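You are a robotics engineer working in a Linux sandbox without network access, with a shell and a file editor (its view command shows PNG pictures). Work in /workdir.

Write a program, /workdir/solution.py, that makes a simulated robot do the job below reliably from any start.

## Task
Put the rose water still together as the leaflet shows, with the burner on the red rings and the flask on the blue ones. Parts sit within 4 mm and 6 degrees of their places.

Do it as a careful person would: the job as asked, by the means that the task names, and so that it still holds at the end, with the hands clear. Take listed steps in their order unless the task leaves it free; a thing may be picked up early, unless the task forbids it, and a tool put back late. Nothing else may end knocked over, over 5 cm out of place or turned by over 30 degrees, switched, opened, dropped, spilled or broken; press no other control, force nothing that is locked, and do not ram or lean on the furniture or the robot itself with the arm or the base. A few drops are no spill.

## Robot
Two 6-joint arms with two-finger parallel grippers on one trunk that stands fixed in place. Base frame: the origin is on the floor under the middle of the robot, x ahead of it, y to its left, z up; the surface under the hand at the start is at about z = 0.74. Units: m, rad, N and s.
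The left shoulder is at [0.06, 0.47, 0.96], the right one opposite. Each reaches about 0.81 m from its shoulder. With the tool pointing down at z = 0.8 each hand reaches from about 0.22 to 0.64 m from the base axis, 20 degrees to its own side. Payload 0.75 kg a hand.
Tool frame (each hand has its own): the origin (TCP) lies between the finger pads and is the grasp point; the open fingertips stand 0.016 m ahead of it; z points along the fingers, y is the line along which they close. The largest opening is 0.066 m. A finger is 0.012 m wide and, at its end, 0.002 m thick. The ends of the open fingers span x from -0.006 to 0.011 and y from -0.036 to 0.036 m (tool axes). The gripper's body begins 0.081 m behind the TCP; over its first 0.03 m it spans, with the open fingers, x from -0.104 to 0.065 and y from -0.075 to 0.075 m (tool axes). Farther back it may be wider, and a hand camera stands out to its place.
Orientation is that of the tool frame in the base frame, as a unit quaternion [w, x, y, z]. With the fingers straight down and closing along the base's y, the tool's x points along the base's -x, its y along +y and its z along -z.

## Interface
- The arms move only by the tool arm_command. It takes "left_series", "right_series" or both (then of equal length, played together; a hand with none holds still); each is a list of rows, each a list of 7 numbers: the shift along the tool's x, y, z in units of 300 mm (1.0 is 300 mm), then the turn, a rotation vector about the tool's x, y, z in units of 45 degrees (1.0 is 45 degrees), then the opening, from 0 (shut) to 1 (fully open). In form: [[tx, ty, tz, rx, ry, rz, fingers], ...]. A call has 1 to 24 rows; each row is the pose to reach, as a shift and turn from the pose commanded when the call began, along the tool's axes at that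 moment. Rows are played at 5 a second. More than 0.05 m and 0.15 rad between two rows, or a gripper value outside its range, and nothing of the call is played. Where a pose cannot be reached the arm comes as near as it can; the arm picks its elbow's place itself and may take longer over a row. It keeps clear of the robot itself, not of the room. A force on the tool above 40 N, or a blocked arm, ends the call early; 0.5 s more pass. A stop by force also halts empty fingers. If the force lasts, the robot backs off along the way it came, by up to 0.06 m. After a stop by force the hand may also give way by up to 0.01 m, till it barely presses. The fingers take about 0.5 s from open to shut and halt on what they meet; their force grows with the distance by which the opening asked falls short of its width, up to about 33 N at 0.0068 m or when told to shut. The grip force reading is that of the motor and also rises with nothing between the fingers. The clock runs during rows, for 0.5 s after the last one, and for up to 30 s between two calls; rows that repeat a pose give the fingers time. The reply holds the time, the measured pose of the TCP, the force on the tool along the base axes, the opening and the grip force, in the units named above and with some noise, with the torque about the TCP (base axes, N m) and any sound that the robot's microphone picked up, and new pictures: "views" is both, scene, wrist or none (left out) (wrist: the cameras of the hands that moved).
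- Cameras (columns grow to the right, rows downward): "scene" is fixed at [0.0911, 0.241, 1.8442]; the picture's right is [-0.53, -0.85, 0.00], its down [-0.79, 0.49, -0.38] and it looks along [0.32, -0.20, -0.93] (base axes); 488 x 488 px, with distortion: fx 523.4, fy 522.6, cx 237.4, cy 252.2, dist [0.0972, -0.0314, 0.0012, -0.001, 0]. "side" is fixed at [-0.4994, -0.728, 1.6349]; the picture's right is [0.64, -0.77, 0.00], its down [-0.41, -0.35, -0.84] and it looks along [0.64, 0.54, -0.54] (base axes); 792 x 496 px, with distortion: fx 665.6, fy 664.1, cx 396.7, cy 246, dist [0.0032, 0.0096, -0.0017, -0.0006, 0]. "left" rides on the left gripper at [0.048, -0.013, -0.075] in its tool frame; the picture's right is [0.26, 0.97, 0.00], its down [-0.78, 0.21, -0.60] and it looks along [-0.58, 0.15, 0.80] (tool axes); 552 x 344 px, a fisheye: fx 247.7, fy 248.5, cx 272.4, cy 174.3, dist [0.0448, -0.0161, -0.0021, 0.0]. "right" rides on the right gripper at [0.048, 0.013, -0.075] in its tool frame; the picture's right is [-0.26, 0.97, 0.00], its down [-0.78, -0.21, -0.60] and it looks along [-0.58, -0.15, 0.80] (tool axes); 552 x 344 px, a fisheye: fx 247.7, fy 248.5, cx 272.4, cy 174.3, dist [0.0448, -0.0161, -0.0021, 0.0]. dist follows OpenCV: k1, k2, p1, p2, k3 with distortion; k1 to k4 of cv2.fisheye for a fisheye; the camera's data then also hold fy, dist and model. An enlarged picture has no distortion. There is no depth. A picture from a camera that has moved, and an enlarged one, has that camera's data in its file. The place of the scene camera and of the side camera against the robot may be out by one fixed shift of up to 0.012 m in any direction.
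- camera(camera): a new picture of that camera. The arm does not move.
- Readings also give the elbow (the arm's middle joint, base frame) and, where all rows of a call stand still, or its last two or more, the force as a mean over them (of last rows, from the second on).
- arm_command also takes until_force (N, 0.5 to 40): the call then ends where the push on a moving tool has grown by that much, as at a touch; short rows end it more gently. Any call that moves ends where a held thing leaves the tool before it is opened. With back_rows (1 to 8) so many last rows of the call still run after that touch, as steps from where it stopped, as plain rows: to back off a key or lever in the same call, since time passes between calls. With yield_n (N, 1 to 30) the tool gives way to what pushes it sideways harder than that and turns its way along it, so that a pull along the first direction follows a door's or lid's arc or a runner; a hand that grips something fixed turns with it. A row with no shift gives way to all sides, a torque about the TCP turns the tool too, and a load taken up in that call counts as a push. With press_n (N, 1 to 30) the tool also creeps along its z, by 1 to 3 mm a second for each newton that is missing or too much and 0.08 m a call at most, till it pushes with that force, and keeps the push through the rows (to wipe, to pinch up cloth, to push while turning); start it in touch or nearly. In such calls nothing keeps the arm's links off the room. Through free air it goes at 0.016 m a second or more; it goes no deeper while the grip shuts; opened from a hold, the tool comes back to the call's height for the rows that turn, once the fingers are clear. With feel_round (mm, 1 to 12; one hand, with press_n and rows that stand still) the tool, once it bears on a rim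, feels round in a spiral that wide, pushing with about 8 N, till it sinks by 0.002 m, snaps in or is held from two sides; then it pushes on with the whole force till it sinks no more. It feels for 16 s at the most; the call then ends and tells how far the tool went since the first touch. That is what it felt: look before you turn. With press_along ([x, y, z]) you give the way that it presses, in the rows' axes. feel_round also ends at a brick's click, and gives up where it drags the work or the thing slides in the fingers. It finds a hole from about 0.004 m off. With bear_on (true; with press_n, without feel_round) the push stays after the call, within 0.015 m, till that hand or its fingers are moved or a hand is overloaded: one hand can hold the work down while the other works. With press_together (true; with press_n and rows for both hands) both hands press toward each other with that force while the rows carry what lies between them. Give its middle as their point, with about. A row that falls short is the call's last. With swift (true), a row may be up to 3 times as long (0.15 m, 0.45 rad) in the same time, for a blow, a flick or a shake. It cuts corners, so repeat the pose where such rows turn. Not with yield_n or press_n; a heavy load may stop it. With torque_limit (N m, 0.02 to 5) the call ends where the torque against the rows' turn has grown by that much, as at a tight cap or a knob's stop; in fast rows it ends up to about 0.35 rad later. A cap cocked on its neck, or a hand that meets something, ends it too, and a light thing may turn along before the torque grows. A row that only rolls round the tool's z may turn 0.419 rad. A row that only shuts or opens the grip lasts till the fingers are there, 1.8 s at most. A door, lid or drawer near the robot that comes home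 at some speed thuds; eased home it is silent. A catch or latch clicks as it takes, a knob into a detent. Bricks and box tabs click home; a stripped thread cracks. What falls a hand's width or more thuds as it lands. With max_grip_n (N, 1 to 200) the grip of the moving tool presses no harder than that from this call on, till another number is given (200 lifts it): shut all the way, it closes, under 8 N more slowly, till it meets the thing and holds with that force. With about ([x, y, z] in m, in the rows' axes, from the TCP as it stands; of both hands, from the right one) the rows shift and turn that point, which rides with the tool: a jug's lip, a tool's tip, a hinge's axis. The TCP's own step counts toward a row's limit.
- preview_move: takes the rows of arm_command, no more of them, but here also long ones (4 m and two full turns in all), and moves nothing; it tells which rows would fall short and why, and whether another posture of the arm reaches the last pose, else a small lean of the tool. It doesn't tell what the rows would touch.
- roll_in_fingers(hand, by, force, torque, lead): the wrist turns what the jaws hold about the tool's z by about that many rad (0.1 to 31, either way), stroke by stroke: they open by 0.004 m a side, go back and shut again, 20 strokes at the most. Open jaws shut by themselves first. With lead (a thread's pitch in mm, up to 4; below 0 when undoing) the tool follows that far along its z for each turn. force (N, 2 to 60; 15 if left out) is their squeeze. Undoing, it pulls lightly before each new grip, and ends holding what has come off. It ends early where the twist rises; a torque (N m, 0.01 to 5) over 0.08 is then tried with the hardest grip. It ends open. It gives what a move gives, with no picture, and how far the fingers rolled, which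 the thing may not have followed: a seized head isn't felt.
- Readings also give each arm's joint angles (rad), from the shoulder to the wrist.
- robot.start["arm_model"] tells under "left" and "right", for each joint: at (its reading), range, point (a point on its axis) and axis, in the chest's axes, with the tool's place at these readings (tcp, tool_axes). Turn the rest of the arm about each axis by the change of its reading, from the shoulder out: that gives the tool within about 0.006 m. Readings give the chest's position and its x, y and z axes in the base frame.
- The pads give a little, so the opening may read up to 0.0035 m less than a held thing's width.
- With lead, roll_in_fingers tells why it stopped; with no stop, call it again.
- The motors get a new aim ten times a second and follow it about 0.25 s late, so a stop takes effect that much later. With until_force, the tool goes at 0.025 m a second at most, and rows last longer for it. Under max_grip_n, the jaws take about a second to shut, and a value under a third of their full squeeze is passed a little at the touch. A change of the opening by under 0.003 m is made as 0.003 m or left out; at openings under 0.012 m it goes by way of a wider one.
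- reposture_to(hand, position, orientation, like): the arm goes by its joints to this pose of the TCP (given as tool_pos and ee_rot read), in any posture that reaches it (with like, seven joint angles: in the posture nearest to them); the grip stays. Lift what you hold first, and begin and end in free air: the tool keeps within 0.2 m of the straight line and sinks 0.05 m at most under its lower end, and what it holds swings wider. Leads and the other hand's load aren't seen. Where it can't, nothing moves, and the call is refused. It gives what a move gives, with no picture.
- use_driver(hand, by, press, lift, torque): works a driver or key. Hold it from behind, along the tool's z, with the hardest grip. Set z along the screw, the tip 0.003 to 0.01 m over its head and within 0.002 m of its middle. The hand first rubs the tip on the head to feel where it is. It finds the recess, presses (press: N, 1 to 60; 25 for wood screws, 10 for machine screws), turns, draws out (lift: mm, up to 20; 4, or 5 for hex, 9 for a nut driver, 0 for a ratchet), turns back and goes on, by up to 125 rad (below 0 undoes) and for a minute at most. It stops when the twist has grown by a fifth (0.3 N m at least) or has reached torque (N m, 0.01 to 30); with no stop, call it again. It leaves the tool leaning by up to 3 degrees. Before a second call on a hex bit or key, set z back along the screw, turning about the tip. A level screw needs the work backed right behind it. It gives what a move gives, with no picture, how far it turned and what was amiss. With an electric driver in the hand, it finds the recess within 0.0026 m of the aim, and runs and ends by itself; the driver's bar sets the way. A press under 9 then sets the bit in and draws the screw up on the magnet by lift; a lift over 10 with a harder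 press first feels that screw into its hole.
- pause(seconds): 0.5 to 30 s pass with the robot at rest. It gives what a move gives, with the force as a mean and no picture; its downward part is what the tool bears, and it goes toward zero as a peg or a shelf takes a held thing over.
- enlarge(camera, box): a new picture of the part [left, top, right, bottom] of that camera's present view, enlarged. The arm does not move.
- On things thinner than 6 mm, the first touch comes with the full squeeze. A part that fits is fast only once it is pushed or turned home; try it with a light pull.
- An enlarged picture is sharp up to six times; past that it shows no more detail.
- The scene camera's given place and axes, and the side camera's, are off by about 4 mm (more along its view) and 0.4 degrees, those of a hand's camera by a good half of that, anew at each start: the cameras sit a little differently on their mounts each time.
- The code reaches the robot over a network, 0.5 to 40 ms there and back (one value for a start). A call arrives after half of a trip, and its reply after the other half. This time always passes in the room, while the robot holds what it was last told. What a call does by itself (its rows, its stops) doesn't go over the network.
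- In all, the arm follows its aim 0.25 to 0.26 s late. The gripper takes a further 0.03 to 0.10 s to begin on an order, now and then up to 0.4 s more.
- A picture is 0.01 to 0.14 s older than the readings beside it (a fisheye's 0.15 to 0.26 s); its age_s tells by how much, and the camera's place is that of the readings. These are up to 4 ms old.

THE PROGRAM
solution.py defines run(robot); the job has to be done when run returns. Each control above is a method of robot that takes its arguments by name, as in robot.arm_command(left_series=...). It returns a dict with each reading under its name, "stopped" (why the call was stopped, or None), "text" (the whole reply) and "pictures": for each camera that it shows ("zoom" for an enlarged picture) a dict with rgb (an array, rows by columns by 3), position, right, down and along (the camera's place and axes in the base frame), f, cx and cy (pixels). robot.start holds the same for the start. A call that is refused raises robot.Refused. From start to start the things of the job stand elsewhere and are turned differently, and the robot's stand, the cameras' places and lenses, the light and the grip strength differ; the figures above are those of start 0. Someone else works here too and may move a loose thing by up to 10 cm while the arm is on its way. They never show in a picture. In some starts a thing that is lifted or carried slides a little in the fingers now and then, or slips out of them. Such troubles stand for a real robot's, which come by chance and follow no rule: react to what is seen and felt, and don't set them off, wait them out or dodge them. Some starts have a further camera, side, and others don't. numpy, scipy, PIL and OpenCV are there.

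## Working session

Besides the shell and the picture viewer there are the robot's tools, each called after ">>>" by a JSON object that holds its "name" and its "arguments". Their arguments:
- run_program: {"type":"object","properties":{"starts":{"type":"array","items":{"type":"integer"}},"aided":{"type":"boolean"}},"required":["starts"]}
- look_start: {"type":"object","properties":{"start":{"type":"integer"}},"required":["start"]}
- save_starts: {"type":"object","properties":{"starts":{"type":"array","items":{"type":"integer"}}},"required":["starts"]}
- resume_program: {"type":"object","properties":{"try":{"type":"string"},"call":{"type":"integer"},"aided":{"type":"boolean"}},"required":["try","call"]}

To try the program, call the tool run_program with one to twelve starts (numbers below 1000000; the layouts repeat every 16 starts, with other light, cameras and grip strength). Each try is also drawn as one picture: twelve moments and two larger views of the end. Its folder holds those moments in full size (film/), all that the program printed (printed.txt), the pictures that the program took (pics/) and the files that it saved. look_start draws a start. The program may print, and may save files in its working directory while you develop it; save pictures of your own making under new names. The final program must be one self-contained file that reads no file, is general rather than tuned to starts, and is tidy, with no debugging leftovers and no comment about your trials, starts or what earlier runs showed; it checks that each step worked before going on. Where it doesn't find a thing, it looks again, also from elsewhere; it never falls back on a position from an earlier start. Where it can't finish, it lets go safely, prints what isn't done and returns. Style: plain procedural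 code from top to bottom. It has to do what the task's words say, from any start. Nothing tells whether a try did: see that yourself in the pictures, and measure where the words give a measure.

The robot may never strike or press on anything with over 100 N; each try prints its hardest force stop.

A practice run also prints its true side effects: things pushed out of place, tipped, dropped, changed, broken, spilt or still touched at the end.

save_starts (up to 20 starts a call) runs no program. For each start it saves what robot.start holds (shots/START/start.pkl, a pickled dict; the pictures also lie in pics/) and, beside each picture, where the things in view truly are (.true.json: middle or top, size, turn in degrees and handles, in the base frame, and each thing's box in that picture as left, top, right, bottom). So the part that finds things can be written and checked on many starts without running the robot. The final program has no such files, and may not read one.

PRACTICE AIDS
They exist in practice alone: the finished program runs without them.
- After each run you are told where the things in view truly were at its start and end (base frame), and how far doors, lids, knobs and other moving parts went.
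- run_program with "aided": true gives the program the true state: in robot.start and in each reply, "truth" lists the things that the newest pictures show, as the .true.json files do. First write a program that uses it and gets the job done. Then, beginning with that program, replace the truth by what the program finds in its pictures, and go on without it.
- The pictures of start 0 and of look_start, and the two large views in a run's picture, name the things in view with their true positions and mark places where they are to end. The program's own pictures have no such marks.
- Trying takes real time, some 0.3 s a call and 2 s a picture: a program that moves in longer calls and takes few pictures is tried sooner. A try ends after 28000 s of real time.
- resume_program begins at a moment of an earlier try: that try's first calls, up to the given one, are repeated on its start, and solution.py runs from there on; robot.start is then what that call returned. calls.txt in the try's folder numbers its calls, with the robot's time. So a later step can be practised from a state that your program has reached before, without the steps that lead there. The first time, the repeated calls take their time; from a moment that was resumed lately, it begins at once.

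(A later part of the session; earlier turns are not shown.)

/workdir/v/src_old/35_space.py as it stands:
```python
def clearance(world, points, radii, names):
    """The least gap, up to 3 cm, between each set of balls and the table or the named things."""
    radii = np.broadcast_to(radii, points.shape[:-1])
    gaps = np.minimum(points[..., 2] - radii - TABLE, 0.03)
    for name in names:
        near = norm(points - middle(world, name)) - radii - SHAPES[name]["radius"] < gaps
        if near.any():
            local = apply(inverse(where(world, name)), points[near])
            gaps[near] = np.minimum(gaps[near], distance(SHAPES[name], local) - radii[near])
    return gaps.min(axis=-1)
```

```bash
cd /workdir && cat src/00_head.py src/10_solid.py src/15_dist.py src/22_job.py src/25_arm.py src/27_world.py
```

```text
"""Puts the rose water still together in the order of its leaflet.

Every part has a shape model.  The models' edges are fitted to the pictures, and one Kalman
filter keeps the poses of the parts, the cameras and the hands.  Each part is then picked,
lined up over its seat by sight, set down and checked before the next one is begun.
Lengths are in metres, except in the shape tables, which are in millimetres.
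"""
import collections
import contextlib
import functools

import cv2
import numpy as np
from scipy.linalg import block_diag
from scipy.spatial import ConvexHull, KDTree
from scipy.spatial.transform import Rotation

MM = 0.001
DEG = np.pi / 180
UP = np.array([0.0, 0.0, 1.0])
TABLE = 0.74
HANDS = ("left", "right")


# ---------------------------------------------------------------- poses (4 x 4 matrices)

def norm(v):
    return np.sqrt(np.sum(np.square(v), axis=-1))


def unit(v):
    return v / np.maximum(norm(v), 1e-12)[..., None]


def turn(vector):
    return cv2.Rodrigues(np.asarray(vector, float))[0]


def turn_vector(rotation):
    return Rotation.from_matrix(rotation).as_rotvec()


def about(axis, angle):
    """Rotation matrices about the x (0), y (1) or z (2) axis, for one angle or many."""
    i, j = (axis + 1) % 3, (axis + 2) % 3
    out = np.zeros(np.shape(angle) + (3, 3))
    out[..., axis, axis] = 1
    out[..., i, i] = out[..., j, j] = np.cos(angle)
    out[..., j, i] = np.sin(angle)
    out[..., i, j] = -out[..., j, i]
    return out


def angle_between(a, b):
    return np.arccos(np.clip(np.sum(a * b, axis=-1), -1, 1))


def swing(a, b):
    """The shortest rotation that takes the direction a to the direction b."""
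    return turn(unit(np.cross(a, b) + [1e-10, 0, 0]) * angle_between(a, b))


def wrap(angle):
    return (angle + np.pi) % (2 * np.pi) - np.pi


def pose(position=(0, 0, 0), rotation=np.eye(3)):
    many = np.broadcast_shapes(np.shape(position)[:-1], np.shape(rotation)[:-2])
    out = np.zeros(many + (4, 4))
    out[..., :3, :3], out[..., :3, 3], out[..., 3, 3] = rotation, position, 1
    return out


def inverse(t):
    back = np.swapaxes(t[..., :3, :3], -1, -2)
    return pose(-(back @ t[..., :3, 3:])[..., 0], back)


def apply(t, points):
    moved = points @ np.swapaxes(t[..., :3, :3], -1, -2)
    return moved + (t[..., None, :3, 3] if np.ndim(points) > 1 else t[..., :3, 3])


def shifted(t, shift):
    return pose(t[..., :3, 3] + shift, t[..., :3, :3])


def nudged(t, step):
    return pose(t[:3, 3] + step[:3], turn(step[3:]) @ t[:3, :3])


def difference(a, b):
    """The step for which nudged(b, step) is a."""
    return np.r_[a[:3, 3] - b[:3, 3], turn_vector(a[:3, :3] @ b[:3, :3].T)]


def heading(v):
    return np.arctan2(v[..., 1], v[..., 0])


# ---------------------------------------------------------------- solids and their edges
# A cone row is: foot (3), axis (3), length, foot radius, head radius, faces outward.
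# A crease row is: point (3), tangent (3), the normals of its two faces (6), length, convex.

def lathe(profile, at=(0, 0, 0)):
    """A solid of revolution; the profile (radius, height) runs out, up, in and down."""
    points, at = np.array(profile, float) * MM, np.array(at) * MM
    steps = np.roll(points, -1, axis=0) - points
    normals = unit(np.c_[steps[:, 1], -steps[:, 0]])
    cones, creases = [], []
    for i, ((r, z), (dr, dz)) in enumerate(zip(points, steps)):
        if r > 0 or dr > 0:
            axis = UP if dz >= 0 else -UP
            cones.append([*(at + z * UP), *axis, max(abs(dz), 1e-5), r, r + dr, dz > 1e-4])
        if r > 0:
            count = int(16 + 1700 * r)
            angles = (np.arange(count) + 0.37 * i) * 2 * np.pi / count
            out = np.c_[np.cos(angles), np.sin(angles), np.zeros(count)]
            faces = [out * n[0] + UP * n[1] for n in (normals[i - 1], normals[i])]
            facts = [2 * np.pi * r / count, normals[i - 1] @ steps[i] < 0]
            creases.append(np.hstack([at + r * out + z * UP, np.cross(UP, out), *faces,
                                      np.tile(facts, (count, 1))]))
    return {"cones": cones, "creases": creases, "lathes": [(at, points)]}


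def tube(path, radius):
    path, r = np.array(path, float) * MM, radius * MM
    cones = [[*a, *unit(b - a), norm(b - a), r, r, 1] for a, b in zip(path, path[1:])]
    return {"cones": cones, "rods": cones}


def block(corners, spacing=8):
    """The convex hull of some corners."""
    hull = ConvexHull(np.array(corners, float) * MM)
    creases = []
    for i, neighbours in enumerate(hull.neighbors):
        for k, j in enumerate(neighbours):
            first, second = hull.equations[[i, j], :3]
            if j > i and first @ second < 0.999:
                a, b = hull.points[np.delete(hull.simplices[i], k)]
                count = int(norm(b - a) / (spacing * MM)) + 1
                along = (np.arange(count)[:, None] + 0.5) / count
                facts = np.r_[unit(b - a), first, second, norm(b - a) / count, 1]
                creases.append(np.hstack([a + along * (b - a), np.tile(facts, (count, 1))]))
    return {"creases": creases, "blocks": [np.unique(hull.equations.round(7), axis=0)]}


def box(xs, ys, zs):
    return block([(x, y, z) for x in xs for y in ys for z in zs])


def solid(*pieces):
    out = {key: [item for piece in pieces for item in piece.get(key, [])]
           for key in ("cones", "rods", "creases", "lathes", "blocks")}
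    out["cones"], out["rods"] = (np.reshape(out[key], (-1, 10)) for key in ("cones", "rods"))
    out["creases"] = np.vstack(out["creases"] + [np.zeros((0, 14))])
    points = [out["creases"][:, :3]]
    for cone in out["cones"][out["cones"][:, 9] > 0]:
        angles = np.linspace(0, 2 * np.pi, int(6 + 700 * cone[7]), endpoint=False)
        ring = about(2, angles)[:, :, 0] @ swing(UP, cone[3:6]).T
        points += [cone[:3] + part * cone[6] * cone[3:6] + ring * np.interp(part, (0, 1), cone[7:9])
                   for part in np.linspace(0, 1, int(cone[6] / (9 * MM)) + 2)]
    points = np.vstack(points)
    out["hull"] = points[ConvexHull(points).vertices]
    out["skin"] = points[np.unique(np.round(points / (9 * MM)), axis=0, return_index=True)[1]]
    out["middle"] = (points.min(axis=0) + points.max(axis=0)) / 2
    out["radius"] = norm(points - out["middle"]).max()
    return out


def hides(shape, points, eye):
    """Which of the points the solid hides from the eye (all in the solid's frame)."""
    hidden = np.zeros(len(points), bool)
    rays = eye - points
    along = np.clip(np.sum((shape["middle"] - points) * rays, axis=1) / norm(rays) ** 2, 0, 1)
    near = np.flatnonzero(norm(points + along[:, None] * rays - shape["middle"]) < shape["radius"])
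    if not len(near):
        return hidden
    points, rays, cones = points[near], rays[near], shape["cones"]
    if len(cones):
        foot, axis, length = cones[:, :3], cones[:, 3:6], cones[:, 6]
        slope = (cones[:, 8] - cones[:, 7]) / length
        z, dz = points @ axis.T - np.sum(foot * axis, axis=1), rays @ axis.T
        r, dr = cones[:, 7] + slope * z, slope * dz
        a = np.sum(rays * rays, axis=1)[:, None] - dz * dz - dr * dr + 1e-18
        b = np.sum(points * rays, axis=1)[:, None] - rays @ foot.T - z * dz - r * dr
        c = (np.sum(points * points, axis=1)[:, None] - 2 * points @ foot.T
             + np.sum(foot * foot, axis=1) - z * z - r * r)
        i, j = np.nonzero(b * b > a * c)
        a, b, c, z, dz = (m[i, j] for m in (a, b, c, z, dz))
        for sign in (-1, 1):
            t = (sign * np.sqrt(b * b - a * c) - b) / a
            height = z + t * dz
            hidden[near[i[(t > 0) & (t < 1) & (height >= 0) & (height <= length[j])]]] = True
    for planes in shape["blocks"]:
        rate = rays @ planes[:, :3].T + 1e-15
        t = -(points @ planes[:, :3].T + planes[:, 3]) / rate
        enters = np.where(rate < 0, t, 0).max(axis=1, initial=0)
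        hidden[near] |= enters < np.where(rate > 0, t, 1).min(axis=1, initial=1)
    return hidden


def edges(shape, eye):
    """Points, tangents and weights of the solid's edges that an eye in its frame can see."""
    rows = shape["creases"]
    first, second = rows[:, 6:9], rows[:, 9:12]
    front = [np.sum(n * (eye - rows[:, :3]), axis=1) > 0 for n in (first, second)]
    sharpness = np.clip(1.6 * (0.85 - np.sum(first * second, axis=1)), 0, 0.6)
    weight = np.where(front[0] & front[1], sharpness, (front[0] != front[1]) * rows[:, 13])
    keep = (weight > 0.1) & (rows[:, 12] > 0)
    found = [(rows[keep, :3], rows[keep, 3:6], unit(first[keep] + second[keep]),
              weight[keep] * np.minimum(rows[keep, 12], 3 * MM))]

    cones = shape["cones"][shape["cones"][:, 9] > 0]
    foot, axis, length, radius = cones[:, :3], cones[:, 3:6], cones[:, 6:7], cones[:, 7:8]
    flare = cones[:, 8:9] - radius
    height = np.sum((eye - foot) * axis, axis=1, keepdims=True)
    toward = eye - foot - height * axis
    cosine = (radius + height * flare / length) / np.maximum(norm(toward), 1e-9)[:, None]
    slant = np.hypot(length, flare)[:, 0]
    counts = np.ceil(slant / (2.5 * MM)).astype(int) * (np.abs(cosine[:, 0]) < 1)
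    i = np.repeat(np.arange(len(cones)), counts)
    part = ((np.arange(len(i)) - (np.cumsum(counts) - counts)[i] + 0.5) / counts[i])[:, None]
    toward = unit(toward[i])
    across = np.cross(axis[i], toward) * np.sqrt(1 - cosine[i] ** 2)
    for out in (toward * cosine[i] + across, toward * cosine[i] - across):
        line = axis[i] * length[i] + out * flare[i]
        found.append((foot[i] + out * radius[i] + part * line, unit(line),
                      unit(out * length[i] - axis[i] * flare[i]), slant[i] / counts[i]))

    points, tangents, normals, weights = (np.concatenate(column) for column in zip(*found))
    seen = ~hides(shape, points + 0.12 * MM * normals, eye)
    return points[seen], tangents[seen], weights[seen] / (2.5 * MM)


def distance(shape, points):
    """How far the points (in the solid's frame) lie outside the solid."""
    out = np.ones(len(points))
    for at, profile in shape["lathes"]:
        r = norm(points[:, :2] - at[:2])[:, None] - profile[:, 0]
        z = (points[:, 2] - at[2])[:, None] - profile[:, 1]
        dr, dz = (np.roll(profile, -1, axis=0) - profile).T
        part = np.clip((r * dr + z * dz) / (dr * dr + dz * dz), 0, 1)
        gap = np.sqrt(np.min((r - part * dr) ** 2 + (z - part * dz) ** 2, axis=1))
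        inside = np.sum(((z < 0) != (z < dz)) & ((r * dz < z * dr) == (dz > 0)), axis=1) % 2
        out = np.minimum(out, np.where(inside, -gap, gap))
    rods = shape["rods"]
    if len(rods):
        along = points @ rods[:, 3:6].T - np.sum(rods[:, :3] * rods[:, 3:6], axis=1)
        square = (norm(points)[:, None] ** 2 - 2 * points @ rods[:, :3].T + norm(rods[:, :3]) ** 2
                  - along ** 2 + (along - np.clip(along, 0, rods[:, 6])) ** 2)
        out = np.minimum(out, np.min(np.sqrt(np.abs(square)) - rods[:, 7], axis=1))
    for planes in shape["blocks"]:
        out = np.minimum(out, np.max(points @ planes[:, :3].T + planes[:, 3], axis=1))
    return out


# ---------------------------------------------------------------- the job (millimetres)

# The leaflet's steps: the part, what it sits on, its place there (x, z), how far above that place
# it is clear of everything, and how far above it the tight fit begins.
STEPS = {
    "burner": ("base", RED, 16, 5, 5),
    "wick": ("burner", 0, 22, 12, 12),
    "stove": ("base", RED, 16, 54, 5),
    "boiler": ("stove", 0, 58.5, 8, 8),
    "column": ("boiler", 0, 55.3, 9, 9),
    "basket": ("column", 0, 11.7, 41, 41),
    "dome": ("column", 0, 44.2, 22, 9),
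    "flask": ("base", BLUE, 16, 5, 5),
    "funnel": ("flask", 0, 38, 12, 12),
    "tripod": ("base", BLUE, 16, 73, 5),
    "bucket": ("tripod", 0, 83.3, 7, 7),
    "coil": ("bucket", 0, -8, 78, 16),
    "pipe": ("dome", -RED, 12, 9, 9),
    "thermometer": ("pipe", RED, 69.5, 16, 16),
}
# How many ways round a part may sit; those not named are round.
WAYS_ROUND = {"tripod": 3, "pipe": 1, "base": 1}

# Where each thing can be held: height on its axis, distance from the axis (0: across the part,
# else by its wall), width, how far the fingertips reach past that place, and a penalty.
GRIPS = {
    "burner": [(15, 0, 48, 6, 0), (32, 0, 20, 3.5, 2)],
    "wick": [(21, 0, 14, 4, 0), (6, 0, 12, 4, 2)],
    "stove": [(56, 40.7, 3, 9, 0), (10, 40.7, 3, 9, 1)],
    "boiler": [(59, 0, 56, 6, 0), (59, 26.8, 3, 6, 3)],
    "column": [(41, 0, 56, 8, 0), (28, 0, 56, 8, 0.5), (44, 26.7, 3, 8, 3)],
    "basket": [(48, 0, 13, 5, 0), (16, 0, 48, 7, 1)],
    "dome": [(52, 0, 17, 6, 0), (17, 0, 59, 6, 3)],
    "flask": [(24, 0, 40, 7, 0), (46, 0, 18, 5, 0.3)],
    "funnel": [(30, 0, 38, 4, 0), (6, 0, 10, 4, 2)],
    "tripod": [(86, 37, 12, 5, 0), (2.5, 40.2, 6, 4, 2)],
    "bucket": [(60, 36, 3, 9, 0)],
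    "coil": [(94, 0, 16, 7, 0), (5, 0, 7.5, 6, 2)],
    "pipe": [(0, 0, 10, 6, 0), (-18, 0, 10, 6, 0.5), (18, 0, 10, 6, 1)],
    "thermometer": [(22, 0, 30, 4.5, 0)],
    "base": [(21, 0, 55, 1, 0), (21, 0, 48, 1, 0)],
}
# The pipe is held across the long straight stretch of its tube, the base by one of its inner rings.
GRIP_AXES = {"pipe": [pose((4 * MM, 0, 69.6 * MM), about(1, 104 * DEG))] * 3,
             "base": [pose((RED * MM, 0, 0)), pose((BLUE * MM, 0, 0))]}

# The things that the job does not move: from what, in which way (m) and how far round to look for each.
FIXTURES = {"boiler board": (None, 0.48, 0.33, 0.17), "cooler board": ("boiler board", 0, -0.6, 0.12),
            "leaflet": ("boiler board", 0.3, -0.3, 0.11)}


class Trouble(Exception):
    """A step did not go as planned."""


# ---------------------------------------------------------------- the arms' geometry
# Joint angles are kept as six numbers, with the left arm's turned to the right arm's sense.

SHOULDER = {"left": np.array([0.06, 0.47, 0.96]), "right": np.array([0.06, -0.47, 0.96])}
SENSE = {"left": np.array([-1, 1, 1, -1, 1, -1]), "right": np.ones(6)}
UPPER_ARM, UPPER_ARM_BEND, FOREARM, HAND_LENGTH = 0.30585, 0.19595, 0.3, 0.1997
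JOINT_AXES = (2, 1, 1, 2, 1, 2)
JOINT_LOW = np.array([-2.2, -0.75, 0.45, -2.8, 0.25, -2.9])
JOINT_HIGH = np.array([2.2, 1.13, 2.75, 2.8, 2.1, 2.9])
WIDEST = 0.066


def link_places(hand):
    """Where each link, and last the tool, sits in the link before it."""
    return [SHOULDER[hand], 0 * UP, about(1, UPPER_ARM_BEND) @ UP * UPPER_ARM, FOREARM * UP,
            0 * UP, 0 * UP, HAND_LENGTH * UP]


def chain(links, turns):
    """The poses of the six links and the tool, after turning the joints."""
    out = [np.eye(4)]
    for j, axis in enumerate(JOINT_AXES):
        out.append(out[-1] @ links[j] @ pose(rotation=about(axis, turns[..., j])))
    return out[1:] + [out[-1] @ links[6]]


def tool_at(hand, q):
    """The tool's pose as the robot itself reckons it."""
    return chain([pose(place) for place in link_places(hand)], q)[6]


def jacobian(links, point):
    return np.array([np.r_[np.cross(t[:3, axis], point - t[:3, 3]), t[:3, axis]]
                     for t, axis in zip(links, JOINT_AXES)]).T


def joints_for(hand, t):
    """The inverse of tool_at; the arm comes out stretched where a pose is too far."""
    wrist = t[..., :3, 3] - HAND_LENGTH * t[..., :3, 2] - SHOULDER[hand]
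    far = np.clip(norm(wrist), 0.05, UPPER_ARM + FOREARM - 1e-5)
    waist = heading(wrist)
    shoulder = (np.arctan2(norm(wrist[..., :2]), wrist[..., 2]) - UPPER_ARM_BEND
                - np.arccos((UPPER_ARM ** 2 + far ** 2 - FOREARM ** 2) / (2 * UPPER_ARM * far)))
    elbow = (np.pi + UPPER_ARM_BEND
             - np.arccos((UPPER_ARM ** 2 + FOREARM ** 2 - far ** 2) / (2 * UPPER_ARM * FOREARM)))
    m = about(1, -shoulder - elbow) @ about(2, -waist) @ t[..., :3, :3]
    return np.stack([waist, shoulder, elbow, np.arctan2(m[..., 1, 2], m[..., 0, 2]),
                     np.arccos(np.clip(m[..., 2, 2], -1, 1)),
                     np.arctan2(m[..., 2, 1], -m[..., 2, 0])], axis=-1)


def hand_balls(opening):
    """Balls (x, y, z, radius in the tool's frame) that fill the fingers and the gripper."""
    balls = []
    for z, low, high, inset, r, count in (
            (15, -2.5, 9, 0, 1, 4), (11, -4, 10, 0, 1.8, 4), (5, -6, 11, 0, 3, 3),
            (-3, -9, 12, 0.5, 4.7, 3), (-14, -14, 14, 2, 6.2, 3), (-26, -19, 16, 3.5, 8, 3),
            (-40, -24, 20, 5, 10, 3), (-56, -31, 27, 7, 11, 3), (-70, -31, 27, 7, 11, 3)):
        balls += [(x, side * (opening / 2 / MM + inset + r), z, r)
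                  for x in np.linspace(low + r, high - r, count) for side in (-1, 1)]
    balls += [(x, y, -92, 21) for x in (-21, 11) for y in (-60, -30, 0, 30, 60)]
    balls += [(x, y, -86, 17) for x in (32, 52) for y in (-13, 13)]
    balls += [(-88, 0, -116, 36), (-50, 0, -120, 24), (-8, 0, -125, 38), (0, 0, -160, 38),
              (0, 0, -200, 45)]
    return np.array(balls) * MM


# ---------------------------------------------------------------- what is known of the room
# world["pose"][name] is a frame's pose in world["parent"][name] (None: the room).
# world["cov"] is the joint covariance of all frames, six numbers (shift, turn) for each.
# The room's frame is the robot's base as the scene camera first sees it.  A seated part's parent
# is what it sits on, and a held part's parent is the hand.
# The arms' links are frames too, so every picture from a hand also calibrates its arm.

LINK_SPREADS = np.array([(12, 11, 2, 3, 3, 16), (0.5, 0, 0, 0, 11, 0), (0, 0, 0.5, 0, 11, 0),
                         (0, 0, 0.5, 0, 0, 38), (0, 0, 0, 0, 38, 0), (0, 0, 0.5, 2, 2, 38),
                         (0.7, 0.7, 0.7, 3.5, 3.5, 3.5)]) / 1000


def set_frame(world, name, t, spread=(0, 0), parent=None):
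    """Enters a frame anew; spread is (shift, turn), or six standard deviations."""
    if name not in world["slot"]:
        world["slot"][name] = len(world["cov"]) + np.arange(6)
        world["cov"] = np.pad(world["cov"], (0, 6))
    slot = world["slot"][name]
    world["pose"][name], world["parent"][name] = t, parent
    world["cov"][slot, :] = world["cov"][:, slot] = 0
    loosen(world, name, spread)


def loosen(world, name, spread, pivot=None):
    """Allows that a frame has shifted, and turned about a pivot (a thing: about its middle)."""
    t, ways = world["pose"][name], np.diag(np.repeat(spread, 6 // len(spread)).astype(float))
    if name == "base" or name in FIXTURES:
        ways *= [1, 1, 0, 0, 0, 0.3]
    if name in STEPS and not len(SHAPES[name]["rods"]):
        ways[3:, 3:] -= np.outer(ways[3:, 3:] @ t[:3, 2], t[:3, 2])
    if name in STEPS:
        pivot = apply(t, SHAPES[name]["middle"]) if pivot is None else pivot
        ways[3:, :3] = np.cross(ways[3:, 3:], t[:3, 3] - pivot)
    world["cov"][np.ix_(world["slot"][name], world["slot"][name])] += ways.T @ ways


def lineage(world, name):
    return [name] + lineage(world, world["parent"][name]) if name else []


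def where(world, name):
    return where(world, world["parent"][name]) @ world["pose"][name] if name else np.eye(4)


def middle(world, name):
    return apply(where(world, name), SHAPES[name]["middle"])


def attach(world, name, parent, spread):
    set_frame(world, name, inverse(where(world, parent)) @ where(world, name), spread, parent)


def snapshot(world):
    return {key: world[key].copy() for key in ("pose", "parent", "slot", "cov")}


def things(world, *without):
    """The names of what is known to stand on the table."""
    return [name for name in world["pose"] if name in SHAPES and name not in without
            and not lineage(world, name)[-1].startswith(HANDS)]


def held_by(world, hand):
    return next((name for name in STEPS if world["parent"].get(name) == hand), None)


def seated(world, name):
    return name in STEPS and world["parent"].get(name) == STEPS[name][0]


def riders(world, name):
    """The parts that sit on a thing, or on one another on it."""
    return [part for part in STEPS if seated(world, part) and name in lineage(world, part)[1:]]


def lose(world, name):
    world["lost"].add(name)
    raise Trouble(f"the {name} is not seen where it should be")


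def other(hand):
    return HANDS[hand == "left"]


def link_names(hand):
    return [f"{hand} link {j}" for j in range(6)] + [hand]


def arm_at(world, hand, q):
    """Where the links and the tool truly are at these joint readings."""
    return chain([world["pose"][name] for name in link_names(hand)], q - world[hand]["q"])


def reach(world, hand, t):
    """The joint readings at which the tool truly is at these poses."""
    back = SHOULDER[hand] - world["pose"][f"{hand} link 0"][:3, 3]
    q = goal = joints_for(hand, shifted(t, back))
    for _ in range(3):
        q = q + wrap(goal - joints_for(hand, shifted(arm_at(world, hand, q)[6], back)))
    return np.where(goal[..., 2:3] > JOINT_LOW[2] - 0.1, q, goal)


def leeway(q):
    """How far (rad) the joints stay inside their easy range."""
    return np.minimum(q - JOINT_LOW, JOINT_HIGH - q).min(axis=-1)


def read_joints(reply, hand):
    """The joint readings, sharpened by the tool's position, which has more digits."""
    q = np.delete(reply[f"{hand}_joint angles"], 2) * SENSE[hand]
    links = chain([pose(place) for place in link_places(hand)], q)
    rates = jacobian(links, links[6][:3, 3])[:3]
    miss = reply[f"{hand}_tool_pos"] - links[6][:3, 3]
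    return q + np.linalg.solve(rates.T @ rates + 0.04 * np.eye(6), rates.T @ miss)


def turn_arm(world, hand, q):
    """Turns the arm's frames to new joint readings; what was local to the old posture fades."""
    arm = world[hand]
    for name, axis, change in zip(link_names(hand), JOINT_AXES, q - arm["q"]):
        world["pose"][name] = world["pose"][name] @ pose(rotation=about(axis, change))
    kept, slot, home = np.exp(-norm(q - arm["q"])), world["slot"][hand], pose(HAND_LENGTH * UP)
    world["pose"][hand] = nudged(home, kept * difference(world["pose"][hand], home))
    world["cov"][slot, :] *= kept
    world["cov"][:, slot] *= kept
    loosen(world, hand, LINK_SPREADS[6] * np.sqrt(1 - kept ** 2))
    arm["q"] = q


def take_reading(world, hand, reply):
    turn_arm(world, hand, read_joints(reply, hand))
    width = world[hand]["width"] = reply[f"{hand}_gripper_width"]
    for side in (-1, 1):
        set_frame(world, f"{hand} finger {side}", pose((0, side * width / 2, 0)), parent=hand)


def take_view(world, camera, picture):
    """A hand camera's picture comes with a fresh reading of its arm."""
    if camera in HANDS:
        tool = camera_pose(picture) @ inverse(world[camera]["mount"])
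        turn_arm(world, camera, joints_for(camera, tool))
        loosen(world, camera, (0.15 * MM, 0.001))
    return view_of(picture, camera)


def new_world(start):
    """The robot and its cameras; each hand's camera is placed by the fingers that it sees."""
    world = {"pose": {}, "parent": {}, "slot": {}, "cov": np.zeros((0, 0)),
             "lenses": start["pictures"], "lost": {*FIXTURES, "base", *STEPS},
             "tried": collections.defaultdict(list), "surveys": 0, "thud": False}
    set_frame(world, "scene eye", camera_pose(start["pictures"]["scene"]))
    for hand in HANDS:
        q, names = read_joints(start, hand), link_names(hand)
        world[hand] = {"q": np.zeros(6), "aim": q, "opening": WIDEST}
        for name, place, spread, parent in zip(names, link_places(hand), LINK_SPREADS, [None] + names):
            set_frame(world, name, pose(place), spread, parent)
        take_reading(world, hand, start)
        world[hand]["mount"] = inverse(where(world, hand)) @ camera_pose(start["pictures"][hand])
        set_frame(world, hand + " eye", world[hand]["mount"], (2.5 * MM, 0.15 * DEG), hand)
        fit(world, [view_of(start["pictures"][hand], hand)], [hand + " finger -1", hand + " finger 1"])
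        loosen(world, hand + " eye", (0.3 * MM, 0))
    return world
```

```bash
cd /workdir && cat src/35_space.py src/40_motion.py src/45_look.py
```

```text
# ---------------------------------------------------------------- free space

SIDEWAYS, ELBOW_SIDEWAYS = 0.615, 0.52
STAND_FRONT, STAND_TOP = 0.19, 0.85


def hand_parts(world, hand):
    """The shapes of a hand, its forearm and its load."""
    return [name for name in world["pose"] if name in SHAPES and f"{hand} link 2" in lineage(world, name)]


def clearance(world, points, radii, names, most=0.025):
    """The least gap, up to most, between each set of balls and the named things."""
    radii = np.broadcast_to(radii, points.shape[:-1])
    gaps = np.full(radii.shape, most)
    for name in names:
        corners = apply(where(world, name), SHAPES[name]["hull"])
        outside = np.maximum(corners.min(axis=0) - points, points - corners.max(axis=0))
        near = np.maximum(np.maximum(outside[..., 0], outside[..., 1]), outside[..., 2]) - radii < gaps
        if near.any():
            local = apply(inverse(where(world, name)), points[near])
            gaps[near] = np.minimum(gaps[near], distance(SHAPES[name], local) - radii[near])
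    return gaps.min(axis=-1)


def room_gap(points, radii):
    """The least gap between each set of balls and the table, the robot's stand or the sides."""
    x, y, z = np.moveaxis(points, -1, 0)
    gaps = [z - TABLE, np.maximum(x - STAND_FRONT, z - STAND_TOP), SIDEWAYS - y]
    return np.min(np.min(gaps, axis=0) - radii, axis=-1)


def arm_gap(world, hand, q, opening, names, load=None):
    """For each posture, the least gap between the arm with its load and the room."""
    links, balls = arm_at(world, hand, q), hand_balls(opening)
    if load:
        skin = apply(world["pose"][load], SHAPES[load]["skin"])
        balls = np.vstack([balls, np.c_[skin, np.zeros(len(skin))]])
    forearm = apply(links[2], np.outer([0.15, 0.2, 0.25], UP))
    points = np.concatenate([apply(links[6], balls[:, :3]), forearm], axis=-2)
    radii = np.r_[balls[:, 3], [0.045] * 3]
    return np.min([clearance(world, points, radii, names), room_gap(points, radii),
                   ELBOW_SIDEWAYS + 0.012 - links[2][..., 1, 3]], axis=0)


def straight(world, hand, start, goal):
    """Joint angles along the tool's straight way from the posture start to the pose goal."""
    first = arm_at(world, hand, start)[6]
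    step = difference(goal, first)
    parts = np.linspace(0, 1, int(norm(step[:3]) / 0.012) + 2)[1:]
    return np.vstack([start, reach(world, hand, np.array([nudged(first, p * step) for p in parts]))])


def route(world, hand, goal, opening):
    """Joint angles along a short clear way to a posture: out, across and in."""
    load = held_by(world, hand)
    names = things(world) + hand_parts(world, other(hand))
    legs = []
    for q in (world[hand]["q"], goal):
        tool = arm_at(world, hand, q)[6]
        inward = unit((SHOULDER[hand] - tool[:3, 3]) * [1, 1, 0])
        legs.append([])
        for rise in (0, 0.03, 0.06, 0.1, 0.14, 0.19, 0.25, 0.31):
            for back in (0, 0.04, 0.12):
                way = straight(world, hand, q, shifted(tool, rise * UP + back * inward))
                if leeway(way).min() >= min(0, leeway(q)) - 0.02:
                    gaps = arm_gap(world, hand, way, opening, names, load)
                    legs[-1].append((way, gaps))
    for margin in (0.018, 0.008):
        outs, ins = ([way for way, gaps in found if gaps[-1] > margin
                      and gaps.min() > min(margin / 2, gaps[0] - 2 * MM)] for found in legs)
        ends = [[arm_at(world, hand, way[[0, -1]])[6][:, :3, 3] for way in ways] for ways in (outs, ins)]
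        lengths = {(i, j): norm(a[1] - a[0]) + norm(b[1] - a[1]) + norm(b[1] - b[0])
                   + 5 * bool(load) * max(0, world["edge"] + 0.04 - min(a[1, 0], b[1, 0]))
                   for i, a in enumerate(ends[0]) for j, b in enumerate(ends[1])}
        for i, j in sorted(lengths, key=lengths.get):
            a, b = outs[i][-1], ins[j][-1]
            across = np.linspace(a, b, int(norm((b - a) * [6, 6, 4, 2, 2, 1]) / 0.2) + 2)
            if all(arm_gap(world, hand, across[k::4], opening, names, load).min(initial=1) > margin
                   for k in (2, 0, 1, 3)):
                return np.vstack([outs[i], across, ins[j][::-1]])
    raise Trouble(f"the {hand} hand finds no clear way")


# ---------------------------------------------------------------- moving the arms

def play(robot, world, hand, aims):
    """Sends the arm through these commanded joint angles, one row for each."""
    arm = world[hand]
    tools = [tool_at(hand, arm["aim"])]
    for goal in tool_at(hand, aims):
        first, step = tools[-1], difference(goal, tools[-1])
        count = int(max(norm(step[:3]) / 0.048, norm(step[3:]) / 0.14)) + 1
        tools += [nudged(first, step * (k + 1) / count) for k in range(count)]
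    while len(tools) > 1:
        steps = np.array([difference(inverse(tools[0]) @ t, np.eye(4)) for t in tools[1:25]])
        steps = steps[np.maximum.accumulate(norm(steps[:, 3:])) < 2.5]
        rows = np.c_[steps[:, :3] / 0.3, steps[:, 3:] / (45 * DEG),
                     np.full(len(steps), arm["opening"] / WIDEST)]
        reply = robot.arm_command(**{f"{hand}_series": rows.tolist()})
        take_reading(world, hand, reply)
        world["thud"] |= "thud" in reply["text"]
        if reply["stopped"] or "out of reach" in reply["text"]:
            arm["aim"] = arm["q"]
            raise Trouble(reply["stopped"] or f"the {hand} hand fell short")
        tools = tools[len(steps):]
    arm["aim"] = aims[-1]


def lead(world, hand, q, sense):
    """How far commands must run ahead of joints that turn in this sense, for weight and friction."""
    links = arm_at(world, hand, q)
    out = norm((links[3][..., :2, 3] + links[6][..., :2, 3]) / 2 - SHOULDER[hand][:2])[..., None]
    sag = np.array([0, 0, 6.5, 0, 1.5, 0]) + out * [0, 49.5, 0, 0, 0, 0]
    friction = np.array([2.8, 5, 7.5, 2.7, 4, 3.5]) + out * [0, 31, 0, 0, 0, 0]
    return (sense * friction - sag) / 1000


def follow(robot, world, hand, way, pace):
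    """Leads the joints along a way, easing in and out; pace is the longest row (m)."""
    tools = tool_at(hand, way)
    steps = np.array([difference(b, a) for a, b in zip(tools, tools[1:])])
    marks = np.r_[0, np.cumsum(np.maximum(norm(steps[:, :3]), 0.3 * norm(steps[:, 3:])) + 1e-9)]
    count = np.arange(int(marks[-1] / pace) + 4)
    speeds = np.minimum(1, np.minimum(0.35 * (count + 1), 0.15 * 2.0 ** count[::-1]))
    times = np.cumsum(np.r_[speeds, np.zeros(4 if marks[-1] > 0.06 else 1)]) / speeds.sum() * marks[-1]
    q, lately = (np.column_stack([np.interp(t, marks, column) for column in way.T])
                 for t in (times, times - 0.012))
    play(robot, world, hand, q + lead(world, hand, q, np.clip((q - lately) / 0.002, -1, 1)))


def glide(robot, world, hand, goal, pace=0.012):
    way = straight(world, hand, world[hand]["q"], goal)
    if leeway(way[1:]).min() < -0.1:
        raise Trouble(f"the {hand} hand cannot reach")
    follow(robot, world, hand, way, pace)


def travel(robot, world, hand, goal, opening=None):
    """Goes round whatever is in the way to a pose, and sets the fingers before it arrives."""
    arm, q = world[hand], reach(world, hand, goal)
    opening = arm["opening"] if opening is None else opening
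    if leeway(q) < -0.1:
        raise Trouble(f"the {hand} hand cannot reach")
    if np.abs(q - arm["q"]).max() > 0.03:
        follow(robot, world, hand, route(world, hand, q, max(opening, arm["width"])), 0.035)
    if opening != arm["opening"]:
        set_fingers(robot, world, hand, opening)


def settle(robot, world, hand, goal, point, tolerance):
    """Glides to a pose, and again until a point of the tool's frame is where that pose puts it."""
    for _ in range(5):
        glide(robot, world, hand, goal)
        if norm((apply(where(world, hand), point) - apply(goal, point)) / tolerance) < 1:
            return


def set_fingers(robot, world, hand, opening):
    world[hand]["opening"] = min(opening, WIDEST)
    play(robot, world, hand, np.tile(world[hand]["aim"], (2, 1)))


def pointing(position, azimuth, tilt):
    """A tool pose whose fingers lean from straight down toward an azimuth."""
    return pose(position, about(2, azimuth) @ about(1, np.pi - tilt))


def backed(tool, way):
    return tool @ pose(-way * UP)


def withdraw(robot, world, hand):
    """Raises an arm from its work, straight up if it is too hemmed in to plan a way."""
    q = world[hand]["q"]
    raised = np.clip(q - [0, 0.25, 0, 0, 0, 0], JOINT_LOW, JOINT_HIGH)
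    way = np.array([q, raised])
    with contextlib.suppress(Trouble):
        way = route(world, hand, raised, world[hand]["width"])
    follow(robot, world, hand, way, 0.02)


def park(robot, world, hand):
    """Takes a hand out of the scene camera's view, and gives it an exactly known command."""
    side = np.sign(SHOULDER[hand][1])
    goal = pointing((0.04, 0.2 * side, 0.98), -95 * DEG * side, 0)
    if things(world):
        travel(robot, world, hand, arm_at(world, hand, joints_for(hand, goal))[6], WIDEST)
    world[hand]["aim"] = joints_for(hand, goal)
    take_reading(world, hand, robot.reposture_to(
        hand=hand, position=goal[:3, 3].tolist(),
        orientation=np.roll(Rotation.from_matrix(goal[:3, :3]).as_quat(), 1).tolist(),
        like=np.insert(world[hand]["aim"] * SENSE[hand], 2, 0).tolist()))


# ---------------------------------------------------------------- looking

GOOD_MATCH = 0.42
# Spreads (shift, turn) to allow a thing in turn when it is looked at again.
AT_REST = [(0.7 * MM, 0.6 * DEG), (4 * MM, 6 * DEG)]
ROUGHLY = [(3 * MM, 6 * DEG), (7 * MM, 13 * DEG)]
IN_HAND = np.array([(1, 0.3, 1, 10, 25, 10), (4, 0.7, 4, 50, 150, 50), (7, 1, 7, 80, 300, 80)]) / 1000


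def close_up(robot, world, camera, point, radius):
    """A list with the enlarged view of a ball in the room; empty if the camera cannot see it."""
    lens = world["lenses"][camera]
    local = apply(inverse(where(world, camera + " eye")), point)
    centre, size = project(lens, local), np.array(lens["rgb"].shape[1::-1])
    half = int(np.clip(lens["f"] * radius / norm(local), 36, size.min() / 2))
    if local[2] < 0.02 or np.any(np.abs(centre - size / 2) > size / 2 + half / 2):
        return []
    x, y = (int(value) for value in np.clip(centre, half, size - half))
    reply = robot.enlarge(camera=camera, box=[x - half, y - half, x + half, y + half])
    return [take_view(world, camera, reply["pictures"]["zoom"])]


def in_sight(world, view, name):
    """Whether half or more of a thing should show in a view."""
    return richness(name, match_of(world, [view], [name])[1]) > 0.8


def look_around(robot, world, hand):
    """Calibrates an arm by all that its camera sees, and notes loose parts that have gone."""
    views = [take_view(world, hand, robot.camera(camera=hand)["pictures"][hand])]
    eye = where(world, hand + " eye")[:3, 3]
    names = [name for name in things(world, "leaflet") if norm(middle(world, name) - eye) < 0.6]
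    trial = snapshot(world)
    fit(trial, views, names)
    matches = {name: match_of(trial, views, [name])[0] for name in names}
    if sum(match > GOOD_MATCH for match in matches.values()) > 1:
        fit(world, views, [name for name in names if matches[name] > GOOD_MATCH])
        for name in names:
            if (name in STEPS and not seated(world, name) and matches[name] < 0.25
                    and norm(middle(world, name) - eye) < 0.3 and in_sight(world, views[0], name)
                    and not examine(robot, world, name, [hand])):
                world["lost"].add(name)


def confirm(world, views, name, spreads, beside=(), pivot=None, guesses=()):
    """Fits a thing, allowing it ever wider spreads, and then from each further guess at its pose.

    Gives how well it matches in the first view; if it is not seen there, all stays as it was.
    """
    best, score = None, 0
    tries = [(world["pose"][name], spread) for spread in spreads] + [(t, spreads[0]) for t in guesses]
    for attempt, (guess, spread) in enumerate(tries):
        trial = snapshot(world)
        trial["pose"][name] = guess
        loosen(trial, name, spread, pivot)
        for frame in [*beside, *[world["parent"][view["eye"]] for view in views]]:
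            if attempt and (frame in STEPS or frame in HANDS):
                loosen(trial, frame, (1.5 * MM, 0.007))
        fit(trial, views, [name, *beside])
        if match_of(trial, views[:1], [name])[0] < GOOD_MATCH:
            continue
        matches, amounts = np.array([match_of(trial, [view], [thing])
                                     for thing in (name, *beside) for view in views]).T
        weights = np.sqrt(amounts) * np.where(np.arange(len(amounts)) < len(views), 3, 1)
        if np.average(matches, weights=weights) > score:
            best, score = trial, np.average(matches, weights=weights) + (0 if attempt else 0.02)
        if matches[amounts > 25].min(initial=1) > 0.55 and not guesses:
            break
    if not best:
        return 0
    world.update(best)
    return match_of(world, views[:1], [name])[0]


def neighbours(world, name, count=3):
    """The nearest things, which help to place a camera."""
    skin = apply(where(world, name), SHAPES[name]["skin"])
    gaps = {thing: clearance(world, skin, 0, [thing], 0.1) for thing in things(world, name, "leaflet", *SOCKETS)}
    return [thing for thing in sorted(gaps, key=gaps.get)[:count] if gaps[thing] < 0.1]


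def sight(robot, world, name, cameras, spreads, pivot=None, guesses=()):
    """Takes close views of a thing and fits it, together with its neighbours."""
    point, radius = middle(world, name) - 0.01 * UP, SHAPES[name]["radius"] + 0.025
    views = [view for camera in cameras for view in close_up(robot, world, camera, point, radius)]
    views.sort(key=lambda view: match_of(world, [view], [name])[1] < 12)
    beside = neighbours(world, name)
    for thing in beside:
        loosen(world, thing, (0.4 * MM, 0.4 * MM, 0.2 * MM, 0.003, 0.003, 0.003))
    return confirm(world, views, name, spreads, beside, pivot, guesses)


def check_still(robot, world, name, hand):
    """Sights a thing that should not have moved with both hands' cameras, if need be twice."""
    if not any(sight(robot, world, name, [first, other(first)], AT_REST) for first in (hand, other(hand))):
        lose(world, name)


def examine(robot, world, name, cameras):
    """Sights a thing whose pose is only roughly known: it may lie flatter, or be turned."""
    t, centre, guesses = world["pose"][name], SHAPES[name]["middle"], []
    if name in STEPS:
        tilts = np.abs(lying_tilts(name))
        tilt = tilts[np.abs(tilts - angle_between(t[:3, 2], UP)).argmin()]
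        flat = swing(t[:3, 2], about(2, heading(t[:3, 2])) @ about(1, tilt) @ UP)
        spins = about(2, np.arange(0, {"coil": 360, "tripod": 120}.get(name, 1), 30) * DEG)
        guesses = list(pose(apply(t, centre), np.vstack([flat @ t[:3, :3] @ spins, t[:3, :3] @ spins[1:]]))
                       @ pose(-centre))
    return sight(robot, world, name, cameras, ROUGHLY, guesses=guesses)


def watch_place(hand):
    return np.array([0.34, 0.37 * np.sign(SHOULDER[hand][1]), 1.0])


def watch(robot, world, hand):
    """Has an idle hand look at the base from its own side."""
    place = watch_place(hand)
    if norm(where(world, hand)[:3, 3] - place) > 0.05:
        target = middle(world, "base") if "base" in world["pose"] else [0.47, 0, TABLE]
        travel(robot, world, hand, pointing(place, heading(target - place), 33 * DEG), WIDEST)
        look_around(robot, world, hand)
```

```bash
cd /workdir && cat src/60_plan.py
```

```text
# ---------------------------------------------------------------- choosing a grip

STANDOFF = 0.04
LIFT = 0.03
EXTRA_MOVE = 3
STEADY = 7
# How far from its shoulder each hand works easily over the rings that it serves.
EASY_REACH = [("left", RED, 0.65), ("right", BLUE, 0.66), ("right", RED, 0.695)]


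def opening_for(width):
    return min(WIDEST, width + 0.014)


@functools.cache
def grips_of(name):
    """All ways to hold a thing: tool poses in its frame, with the facts about each."""
    found = []
    spins = np.arange(24) * 15 * DEG
    for kind, (height, radius, width, depth, penalty) in enumerate(GRIPS[name]):
        axes = GRIP_AXES[name][kind] if name in GRIP_AXES else np.eye(4)
        pad = np.array([3, 0, 16 - depth]) * MM
        shut, wide = (hand_balls(w) for w in ((width + (6 if radius else 3)) * MM, opening_for(width * MM)))
        balls = np.vstack([shut] + [wide - [0, 0, way, -MM] for way in (0, 0.01, 0.025)])
        for step in range(-24, 24):
            tools = (axes @ pose(rotation=about(2, spins))
                     @ pose((0, radius * MM, height * MM), about(1, np.pi - step * 7.5 * DEG)) @ pose(-pad))
            sides = [tools] + [tools @ pose((0, -2 * radius * MM, 0))] * bool(radius)
            for side, tools in enumerate(sides):
                points = apply(tools, balls[:, :3])
                gaps = distance(SHAPES[name], points.reshape(-1, 3)).reshape(len(spins), -1) - balls[:, 3]
                for i in np.flatnonzero(gaps.min(axis=1) > -0.3 * MM):
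                    family = ((2 * kind + side) * 48 + step + 24) * 24 + i % (24 // WAYS_ROUND.get(name, 24))
                    found.append((tools[i], pad, width * MM, penalty, family))
    return dict(zip(("tool", "pad", "width", "penalty", "family"), map(np.array, zip(*found))))


def awkwardness(world, hand, tools, opening, names, rise):
    """A cost for working at each tool pose, from where the hand backs off or rises; inf: no way."""
    q = reach(world, hand, np.stack([tools, backed(tools, STANDOFF / 2), backed(tools, STANDOFF),
                                     shifted(tools, rise * UP)]))
    room, gap = leeway(q).min(axis=0), np.full(len(tools), 0.025)
    for postures in q:
        fine = (room > 0) & (gap > MM)
        if fine.any():
            gap[fine] = np.minimum(gap[fine], arm_gap(world, hand, postures[fine], opening, names))
    lean = angle_between(-tools[:, 2, :3], np.array([np.sin(12 * DEG), 0, np.cos(12 * DEG)]))
    cost = (0.15 / (np.abs(room) + 0.04) + 0.006 / (np.abs(gap) + MM) + 2 * lean ** 2
            + 0.25 * np.abs(q[0, :, 3]) + 0.1 * np.abs(q[0, :, 5]))
    return np.where((room > 0) & (gap > MM), cost, np.inf)


def obstacles(world, hand, name):
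    """What a hand has to keep clear of at a thing; that takes in the other hand if it holds it."""
    holder = hand_parts(world, other(hand)) if held_by(world, other(hand)) == name else []
    return [thing for thing in things(world) + holder if thing != name]


def grip_costs(world, name, t, rise, now=False):
    """The costs (hands by grips) of holding a thing at the pose t, now or later."""
    grips = grips_of(name)
    costs = np.tile(grips["penalty"] / 2, (2, 1))
    for row, hand in zip(costs, HANDS):
        names = obstacles(world, hand, name) if now else things(world, name)
        for width in np.unique(grips["width"]):
            some = grips["width"] == width
            row[some] += awkwardness(world, hand, t @ grips["tool"][some], opening_for(width), names, rise)
    return costs


def by_family(name, costs):
    """For each grip, the least cost among those that differ from it only by the part's symmetry."""
    families = grips_of(name)["family"]
    least = np.full(families.max() + 1, np.inf)
    np.minimum.at(least, families, costs)
    return least[families]


def place_of(name):
    """Where a part belongs, in the frame of the base."""
    if name == "base":
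        return np.zeros(3)
    host, x, z = STEPS[name][:3]
    return place_of(host) + np.array([x, 0, z]) * MM


def seat_of(world, name):
    """The pose in which a part sits on what is there now, drawn a little toward its true place."""
    host, x, z = STEPS[name][:3]
    base = where(world, "base")
    if name == "pipe":
        tall, low = (apply(where(world, part), SHAPES[part]["hull"][:, 2].max() * UP)
                     for part in ("dome", "coil"))
        height = where(world, "dome")[2, 3] + z * MM
        return pose([*(tall + low)[:2] / 2, height], about(2, heading(low - tall)))
    tight = STEPS[name][4] * MM * UP
    point = apply(where(world, host), np.array([x, 0, z]) * MM + tight) - tight
    pull = (apply(base, place_of(name)) - point) * [1, 1, 0]
    return pose(point + unit(pull) * min(norm(pull), 0.4 * MM), about(2, heading(base[:3, 0])))


def note_seat(world, name):
    """Takes a part as seated if it is seen to sit true, and else as loose; tells which."""
    t, seat, centre = where(world, name), seat_of(world, name), SHAPES[name]["middle"]
    miss = apply(t, centre) - apply(seat, centre)
    true = norm(miss) < 3.8 * MM and miss[2] < 3 * MM and angle_between(t[:3, 2], UP) < 4.5 * DEG
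    if true != seated(world, name):
        attach(world, name, STEPS[name][0] if true else None, (0.5 * MM, 0.5 * DEG))
    return true


def free_spots(world, name):
    """The roomiest level places for a part on the left, in the middle and on the right."""
    radius = SHAPES[name]["radius"]
    spots = np.mgrid[0.08:0.32:0.01, -0.4:0.45:0.01, 0:1].reshape(3, -1).T + [world["edge"], 0, 0]
    heights = np.array([ground(world, spots + about(2, angle) @ [radius, 0, 0])
                        for angle in np.arange(12) * 30 * DEG])
    spots[:, 2] = heights[0]
    spots = spots[(np.ptp(heights, axis=0) == 0) & (heights[0] < TABLE + 0.012)]
    skins = np.vstack([apply(where(world, thing), SHAPES[thing]["skin"]) for thing in things(world, name)])
    room = KDTree(skins[skins[:, 2] > TABLE + 0.012, :2]).query(spots[:, :2])[0] - radius
    spots, room = spots[room > 5 * MM], np.minimum(room[room > 5 * MM], 0.05)
    if not len(spots):
        raise Trouble(f"there is no room for the {name}")
    return spots[np.unique([np.argmax(room - 0.15 * norm(spots[:, :2] - [world["edge"] + 0.19, y]))
                            for y in (-0.25, 0, 0.3)])]


def resting_poses(world, name, tilts):
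    """Poses with these tilts in which a part could be put down for a while."""
    poses = [pose(spot, about(2, yaw) @ about(0, tilt)) @ pose(-SHAPES[name]["middle"])
             for spot in free_spots(world, name) for tilt in tilts
             for yaw in np.arange(12 if name == "pipe" or np.sin(tilt) > 0.1 else 1) * 30 * DEG]
    return np.array([shifted(t, -hover(world, name, t) * UP) for t in poses])


def shakiness(name, poses):
    """How far (rad) a part in these poses is from one in which it rests firmly."""
    tilts = angle_between(poses[:, :3, 2], UP)
    return np.abs(tilts[:, None] - np.abs(resting_tilts(name, 2 * STEADY))).min(axis=1)


def taking_costs(world, name, rise):
    """The costs (hands by grips) of taking a thing where it is; ways tried before cost more."""
    t = where(world, name)
    costs = grip_costs(world, name, t, rise, now=True)
    costs[[held_by(world, hand) is not None for hand in HANDS]] = np.inf
    for rotation in world["tried"][name]:
        alike = np.sum((t @ grips_of(name)["tool"])[:, :3, :3] * rotation, axis=(1, 2)) - 3
        costs += np.exp(5 * alike)
    return costs


def leaving_costs(world, name, t, rise):
    return np.array([by_family(name, row) for row in grip_costs(world, name, t, rise)])


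def cheapest(name, costs):
    """The hand and the grip with the least of the costs (hands by grips)."""
    if not np.isfinite(costs.min()):
        raise Trouble(f"there is no way to take the {name}")
    hand, i = np.unravel_index(costs.argmin(), costs.shape)
    return HANDS[hand], {key: column[i] for key, column in grips_of(name).items()}


def plan_handover(world, name, here, there):
    """The hand, grip and pose in which to hold a part out for the other hand to take it."""
    offers = [pose((world["edge"] + 0.13, y, z), about(2, yaw)) @ pose(-SHAPES[name]["middle"])
              for y, z in ((-0.14, 0.9), (0, 1.05), (0.14, 0.9)) for yaw in np.arange(12) * 30 * DEG]
    holding = np.array([grip_costs(world, name, t, LIFT) for t in offers])
    giving, taking = here + holding, (holding + there)[:, ::-1]
    hopes, grips = giving + taking.min(axis=2, keepdims=True), grips_of(name)
    balls = hand_balls(opening_for(grips["width"].max()))
    balls = np.vstack([balls, balls - [0, 0, STANDOFF, 0]])
    centres, costs = apply(grips["tool"], balls[:, :3]), np.full(hopes.shape, np.inf)
    for i, hand, k in np.transpose(np.unravel_index(np.argsort(hopes, axis=None)[:400], hopes.shape)):
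        if hopes[i, hand, k] >= costs.min():
            break
        some = np.argsort(taking[i, hand])[:60]
        gaps = norm(centres[some, :, None] - centres[k]) - balls[:, 3:] - balls[:, 3]
        apart = gaps.min(axis=(1, 2)) > 0.012
        costs[i, hand, k] = giving[i, hand, k] + taking[i, hand, some[apart]].min(initial=np.inf)
    best = costs.min(axis=(1, 2)).argmin()
    return *cheapest(name, costs[best]), offers[best]


def plan_move(world, name, aside):
    """The kind of a part's next move (seat, rest or offer), with its hand, grip and goal.

    Where no grip serves well at both ends, the part is put down once or twice on the way to its
    seat, or else passed from hand to hand.
    """
    here = taking_costs(world, name, LIFT)
    there = np.inf if aside else leaving_costs(world, name, seat_of(world, name), STEPS[name][3] * MM + 0.015)
    if (here + there).min() < 2 * EXTRA_MOVE:
        return "seat", *cheapest(name, here + there), None
    rests = resting_poses(world, name, resting_tilts(name, STEADY))
    tolls = EXTRA_MOVE + 2 * shakiness(name, rests)
    resting = np.array([leaving_costs(world, name, t, LIFT) for t in rests])
    if aside:
        onward = tolls + angle_between(rests[:, :3, 2], UP)
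    else:
        onward = tolls + (resting + there).min(axis=(1, 2))
        further = (resting + onward[:, None, None]).min(axis=0)
        onward = tolls + (resting + np.minimum(there, further)).min(axis=(1, 2))
    options = np.array([here + there, *(here + resting + onward[:, None, None])])
    if np.isinf(options.min()) and np.isfinite(here.min() + np.min(there)):
        return "offer", *plan_handover(world, name, here, there)
    best = options.min(axis=(1, 2)).argmin()
    return "rest" if best else "seat", *cheapest(name, options[best]), rests[best - 1]


def in_the_way(world, name):
    """A later part that has to be put aside before this one can be seated, if there is one."""
    skin = apply(seat_of(world, name), SHAPES[name]["skin"])
    sweep = np.vstack([skin + rise * MM * UP for rise in range(0, STEPS[name][3] + 60, 15)])
    later = [part for part in list(STEPS)[list(STEPS).index(name) + 1:] if part in world["pose"]]
    found = [part for part in later if clearance(world, sweep, 0, [part]) < 4 * MM]
    piled = [part for part in later if set(lineage(world, part)) & {name, *found}]
    return piled[-1] if piled else None


def overreach(world, t):
    """By how much the rings of a base at the pose t are beyond the easy reach of the hands."""
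    return sum(max(0, norm((apply(t, [x * MM, 0, 0]) - where(world, f"{hand} link 0")[:3, 3])[:2]) - most)
               for hand, x, most in EASY_REACH)


def plan_drag(world):
    """The hand, grip and shift that best slide the base into reach by a ring; None if it is fine."""
    base, skin, others = where(world, "base"), SHAPES["base"]["skin"], things(world, "base")
    if overreach(world, base) < 0.025:
        return None
    margin = min(0.015, clearance(world, apply(base, skin), 0, others) - MM)
    costs, best, least = taking_costs(world, "base", LIFT), None, overreach(world, base) - 0.01
    for axes, (_, _, width, *_) in zip(GRIP_AXES["base"], GRIPS["base"]):
        ring_costs = np.where(grips_of("base")["width"] == width * MM, costs, np.inf)
        for direction in about(2, np.arange(24) * 15 * DEG)[:, :, 0]:
            t = base
            for length in np.arange(1, 25) * 5 * MM:
                ring = (base @ axes)[:3, 3] + length * direction
                trail = (ring - apply(t, -1.4 * axes[:3, 3])) * axes[0, 3]
                t = pose(ring, about(2, heading(trail))) @ inverse(axes)
                points = np.vstack([apply(t, skin), apply(base, skin) + length * direction])
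                if min(clearance(world, points, 0, others), points[:, 0].min() - world["edge"]) < margin:
                    break
                cost = overreach(world, t) + 0.15 * length + 0.003 * ring_costs.min()
                if cost < least:
                    best, least = (*cheapest("base", ring_costs), length * direction), cost
    return best
```

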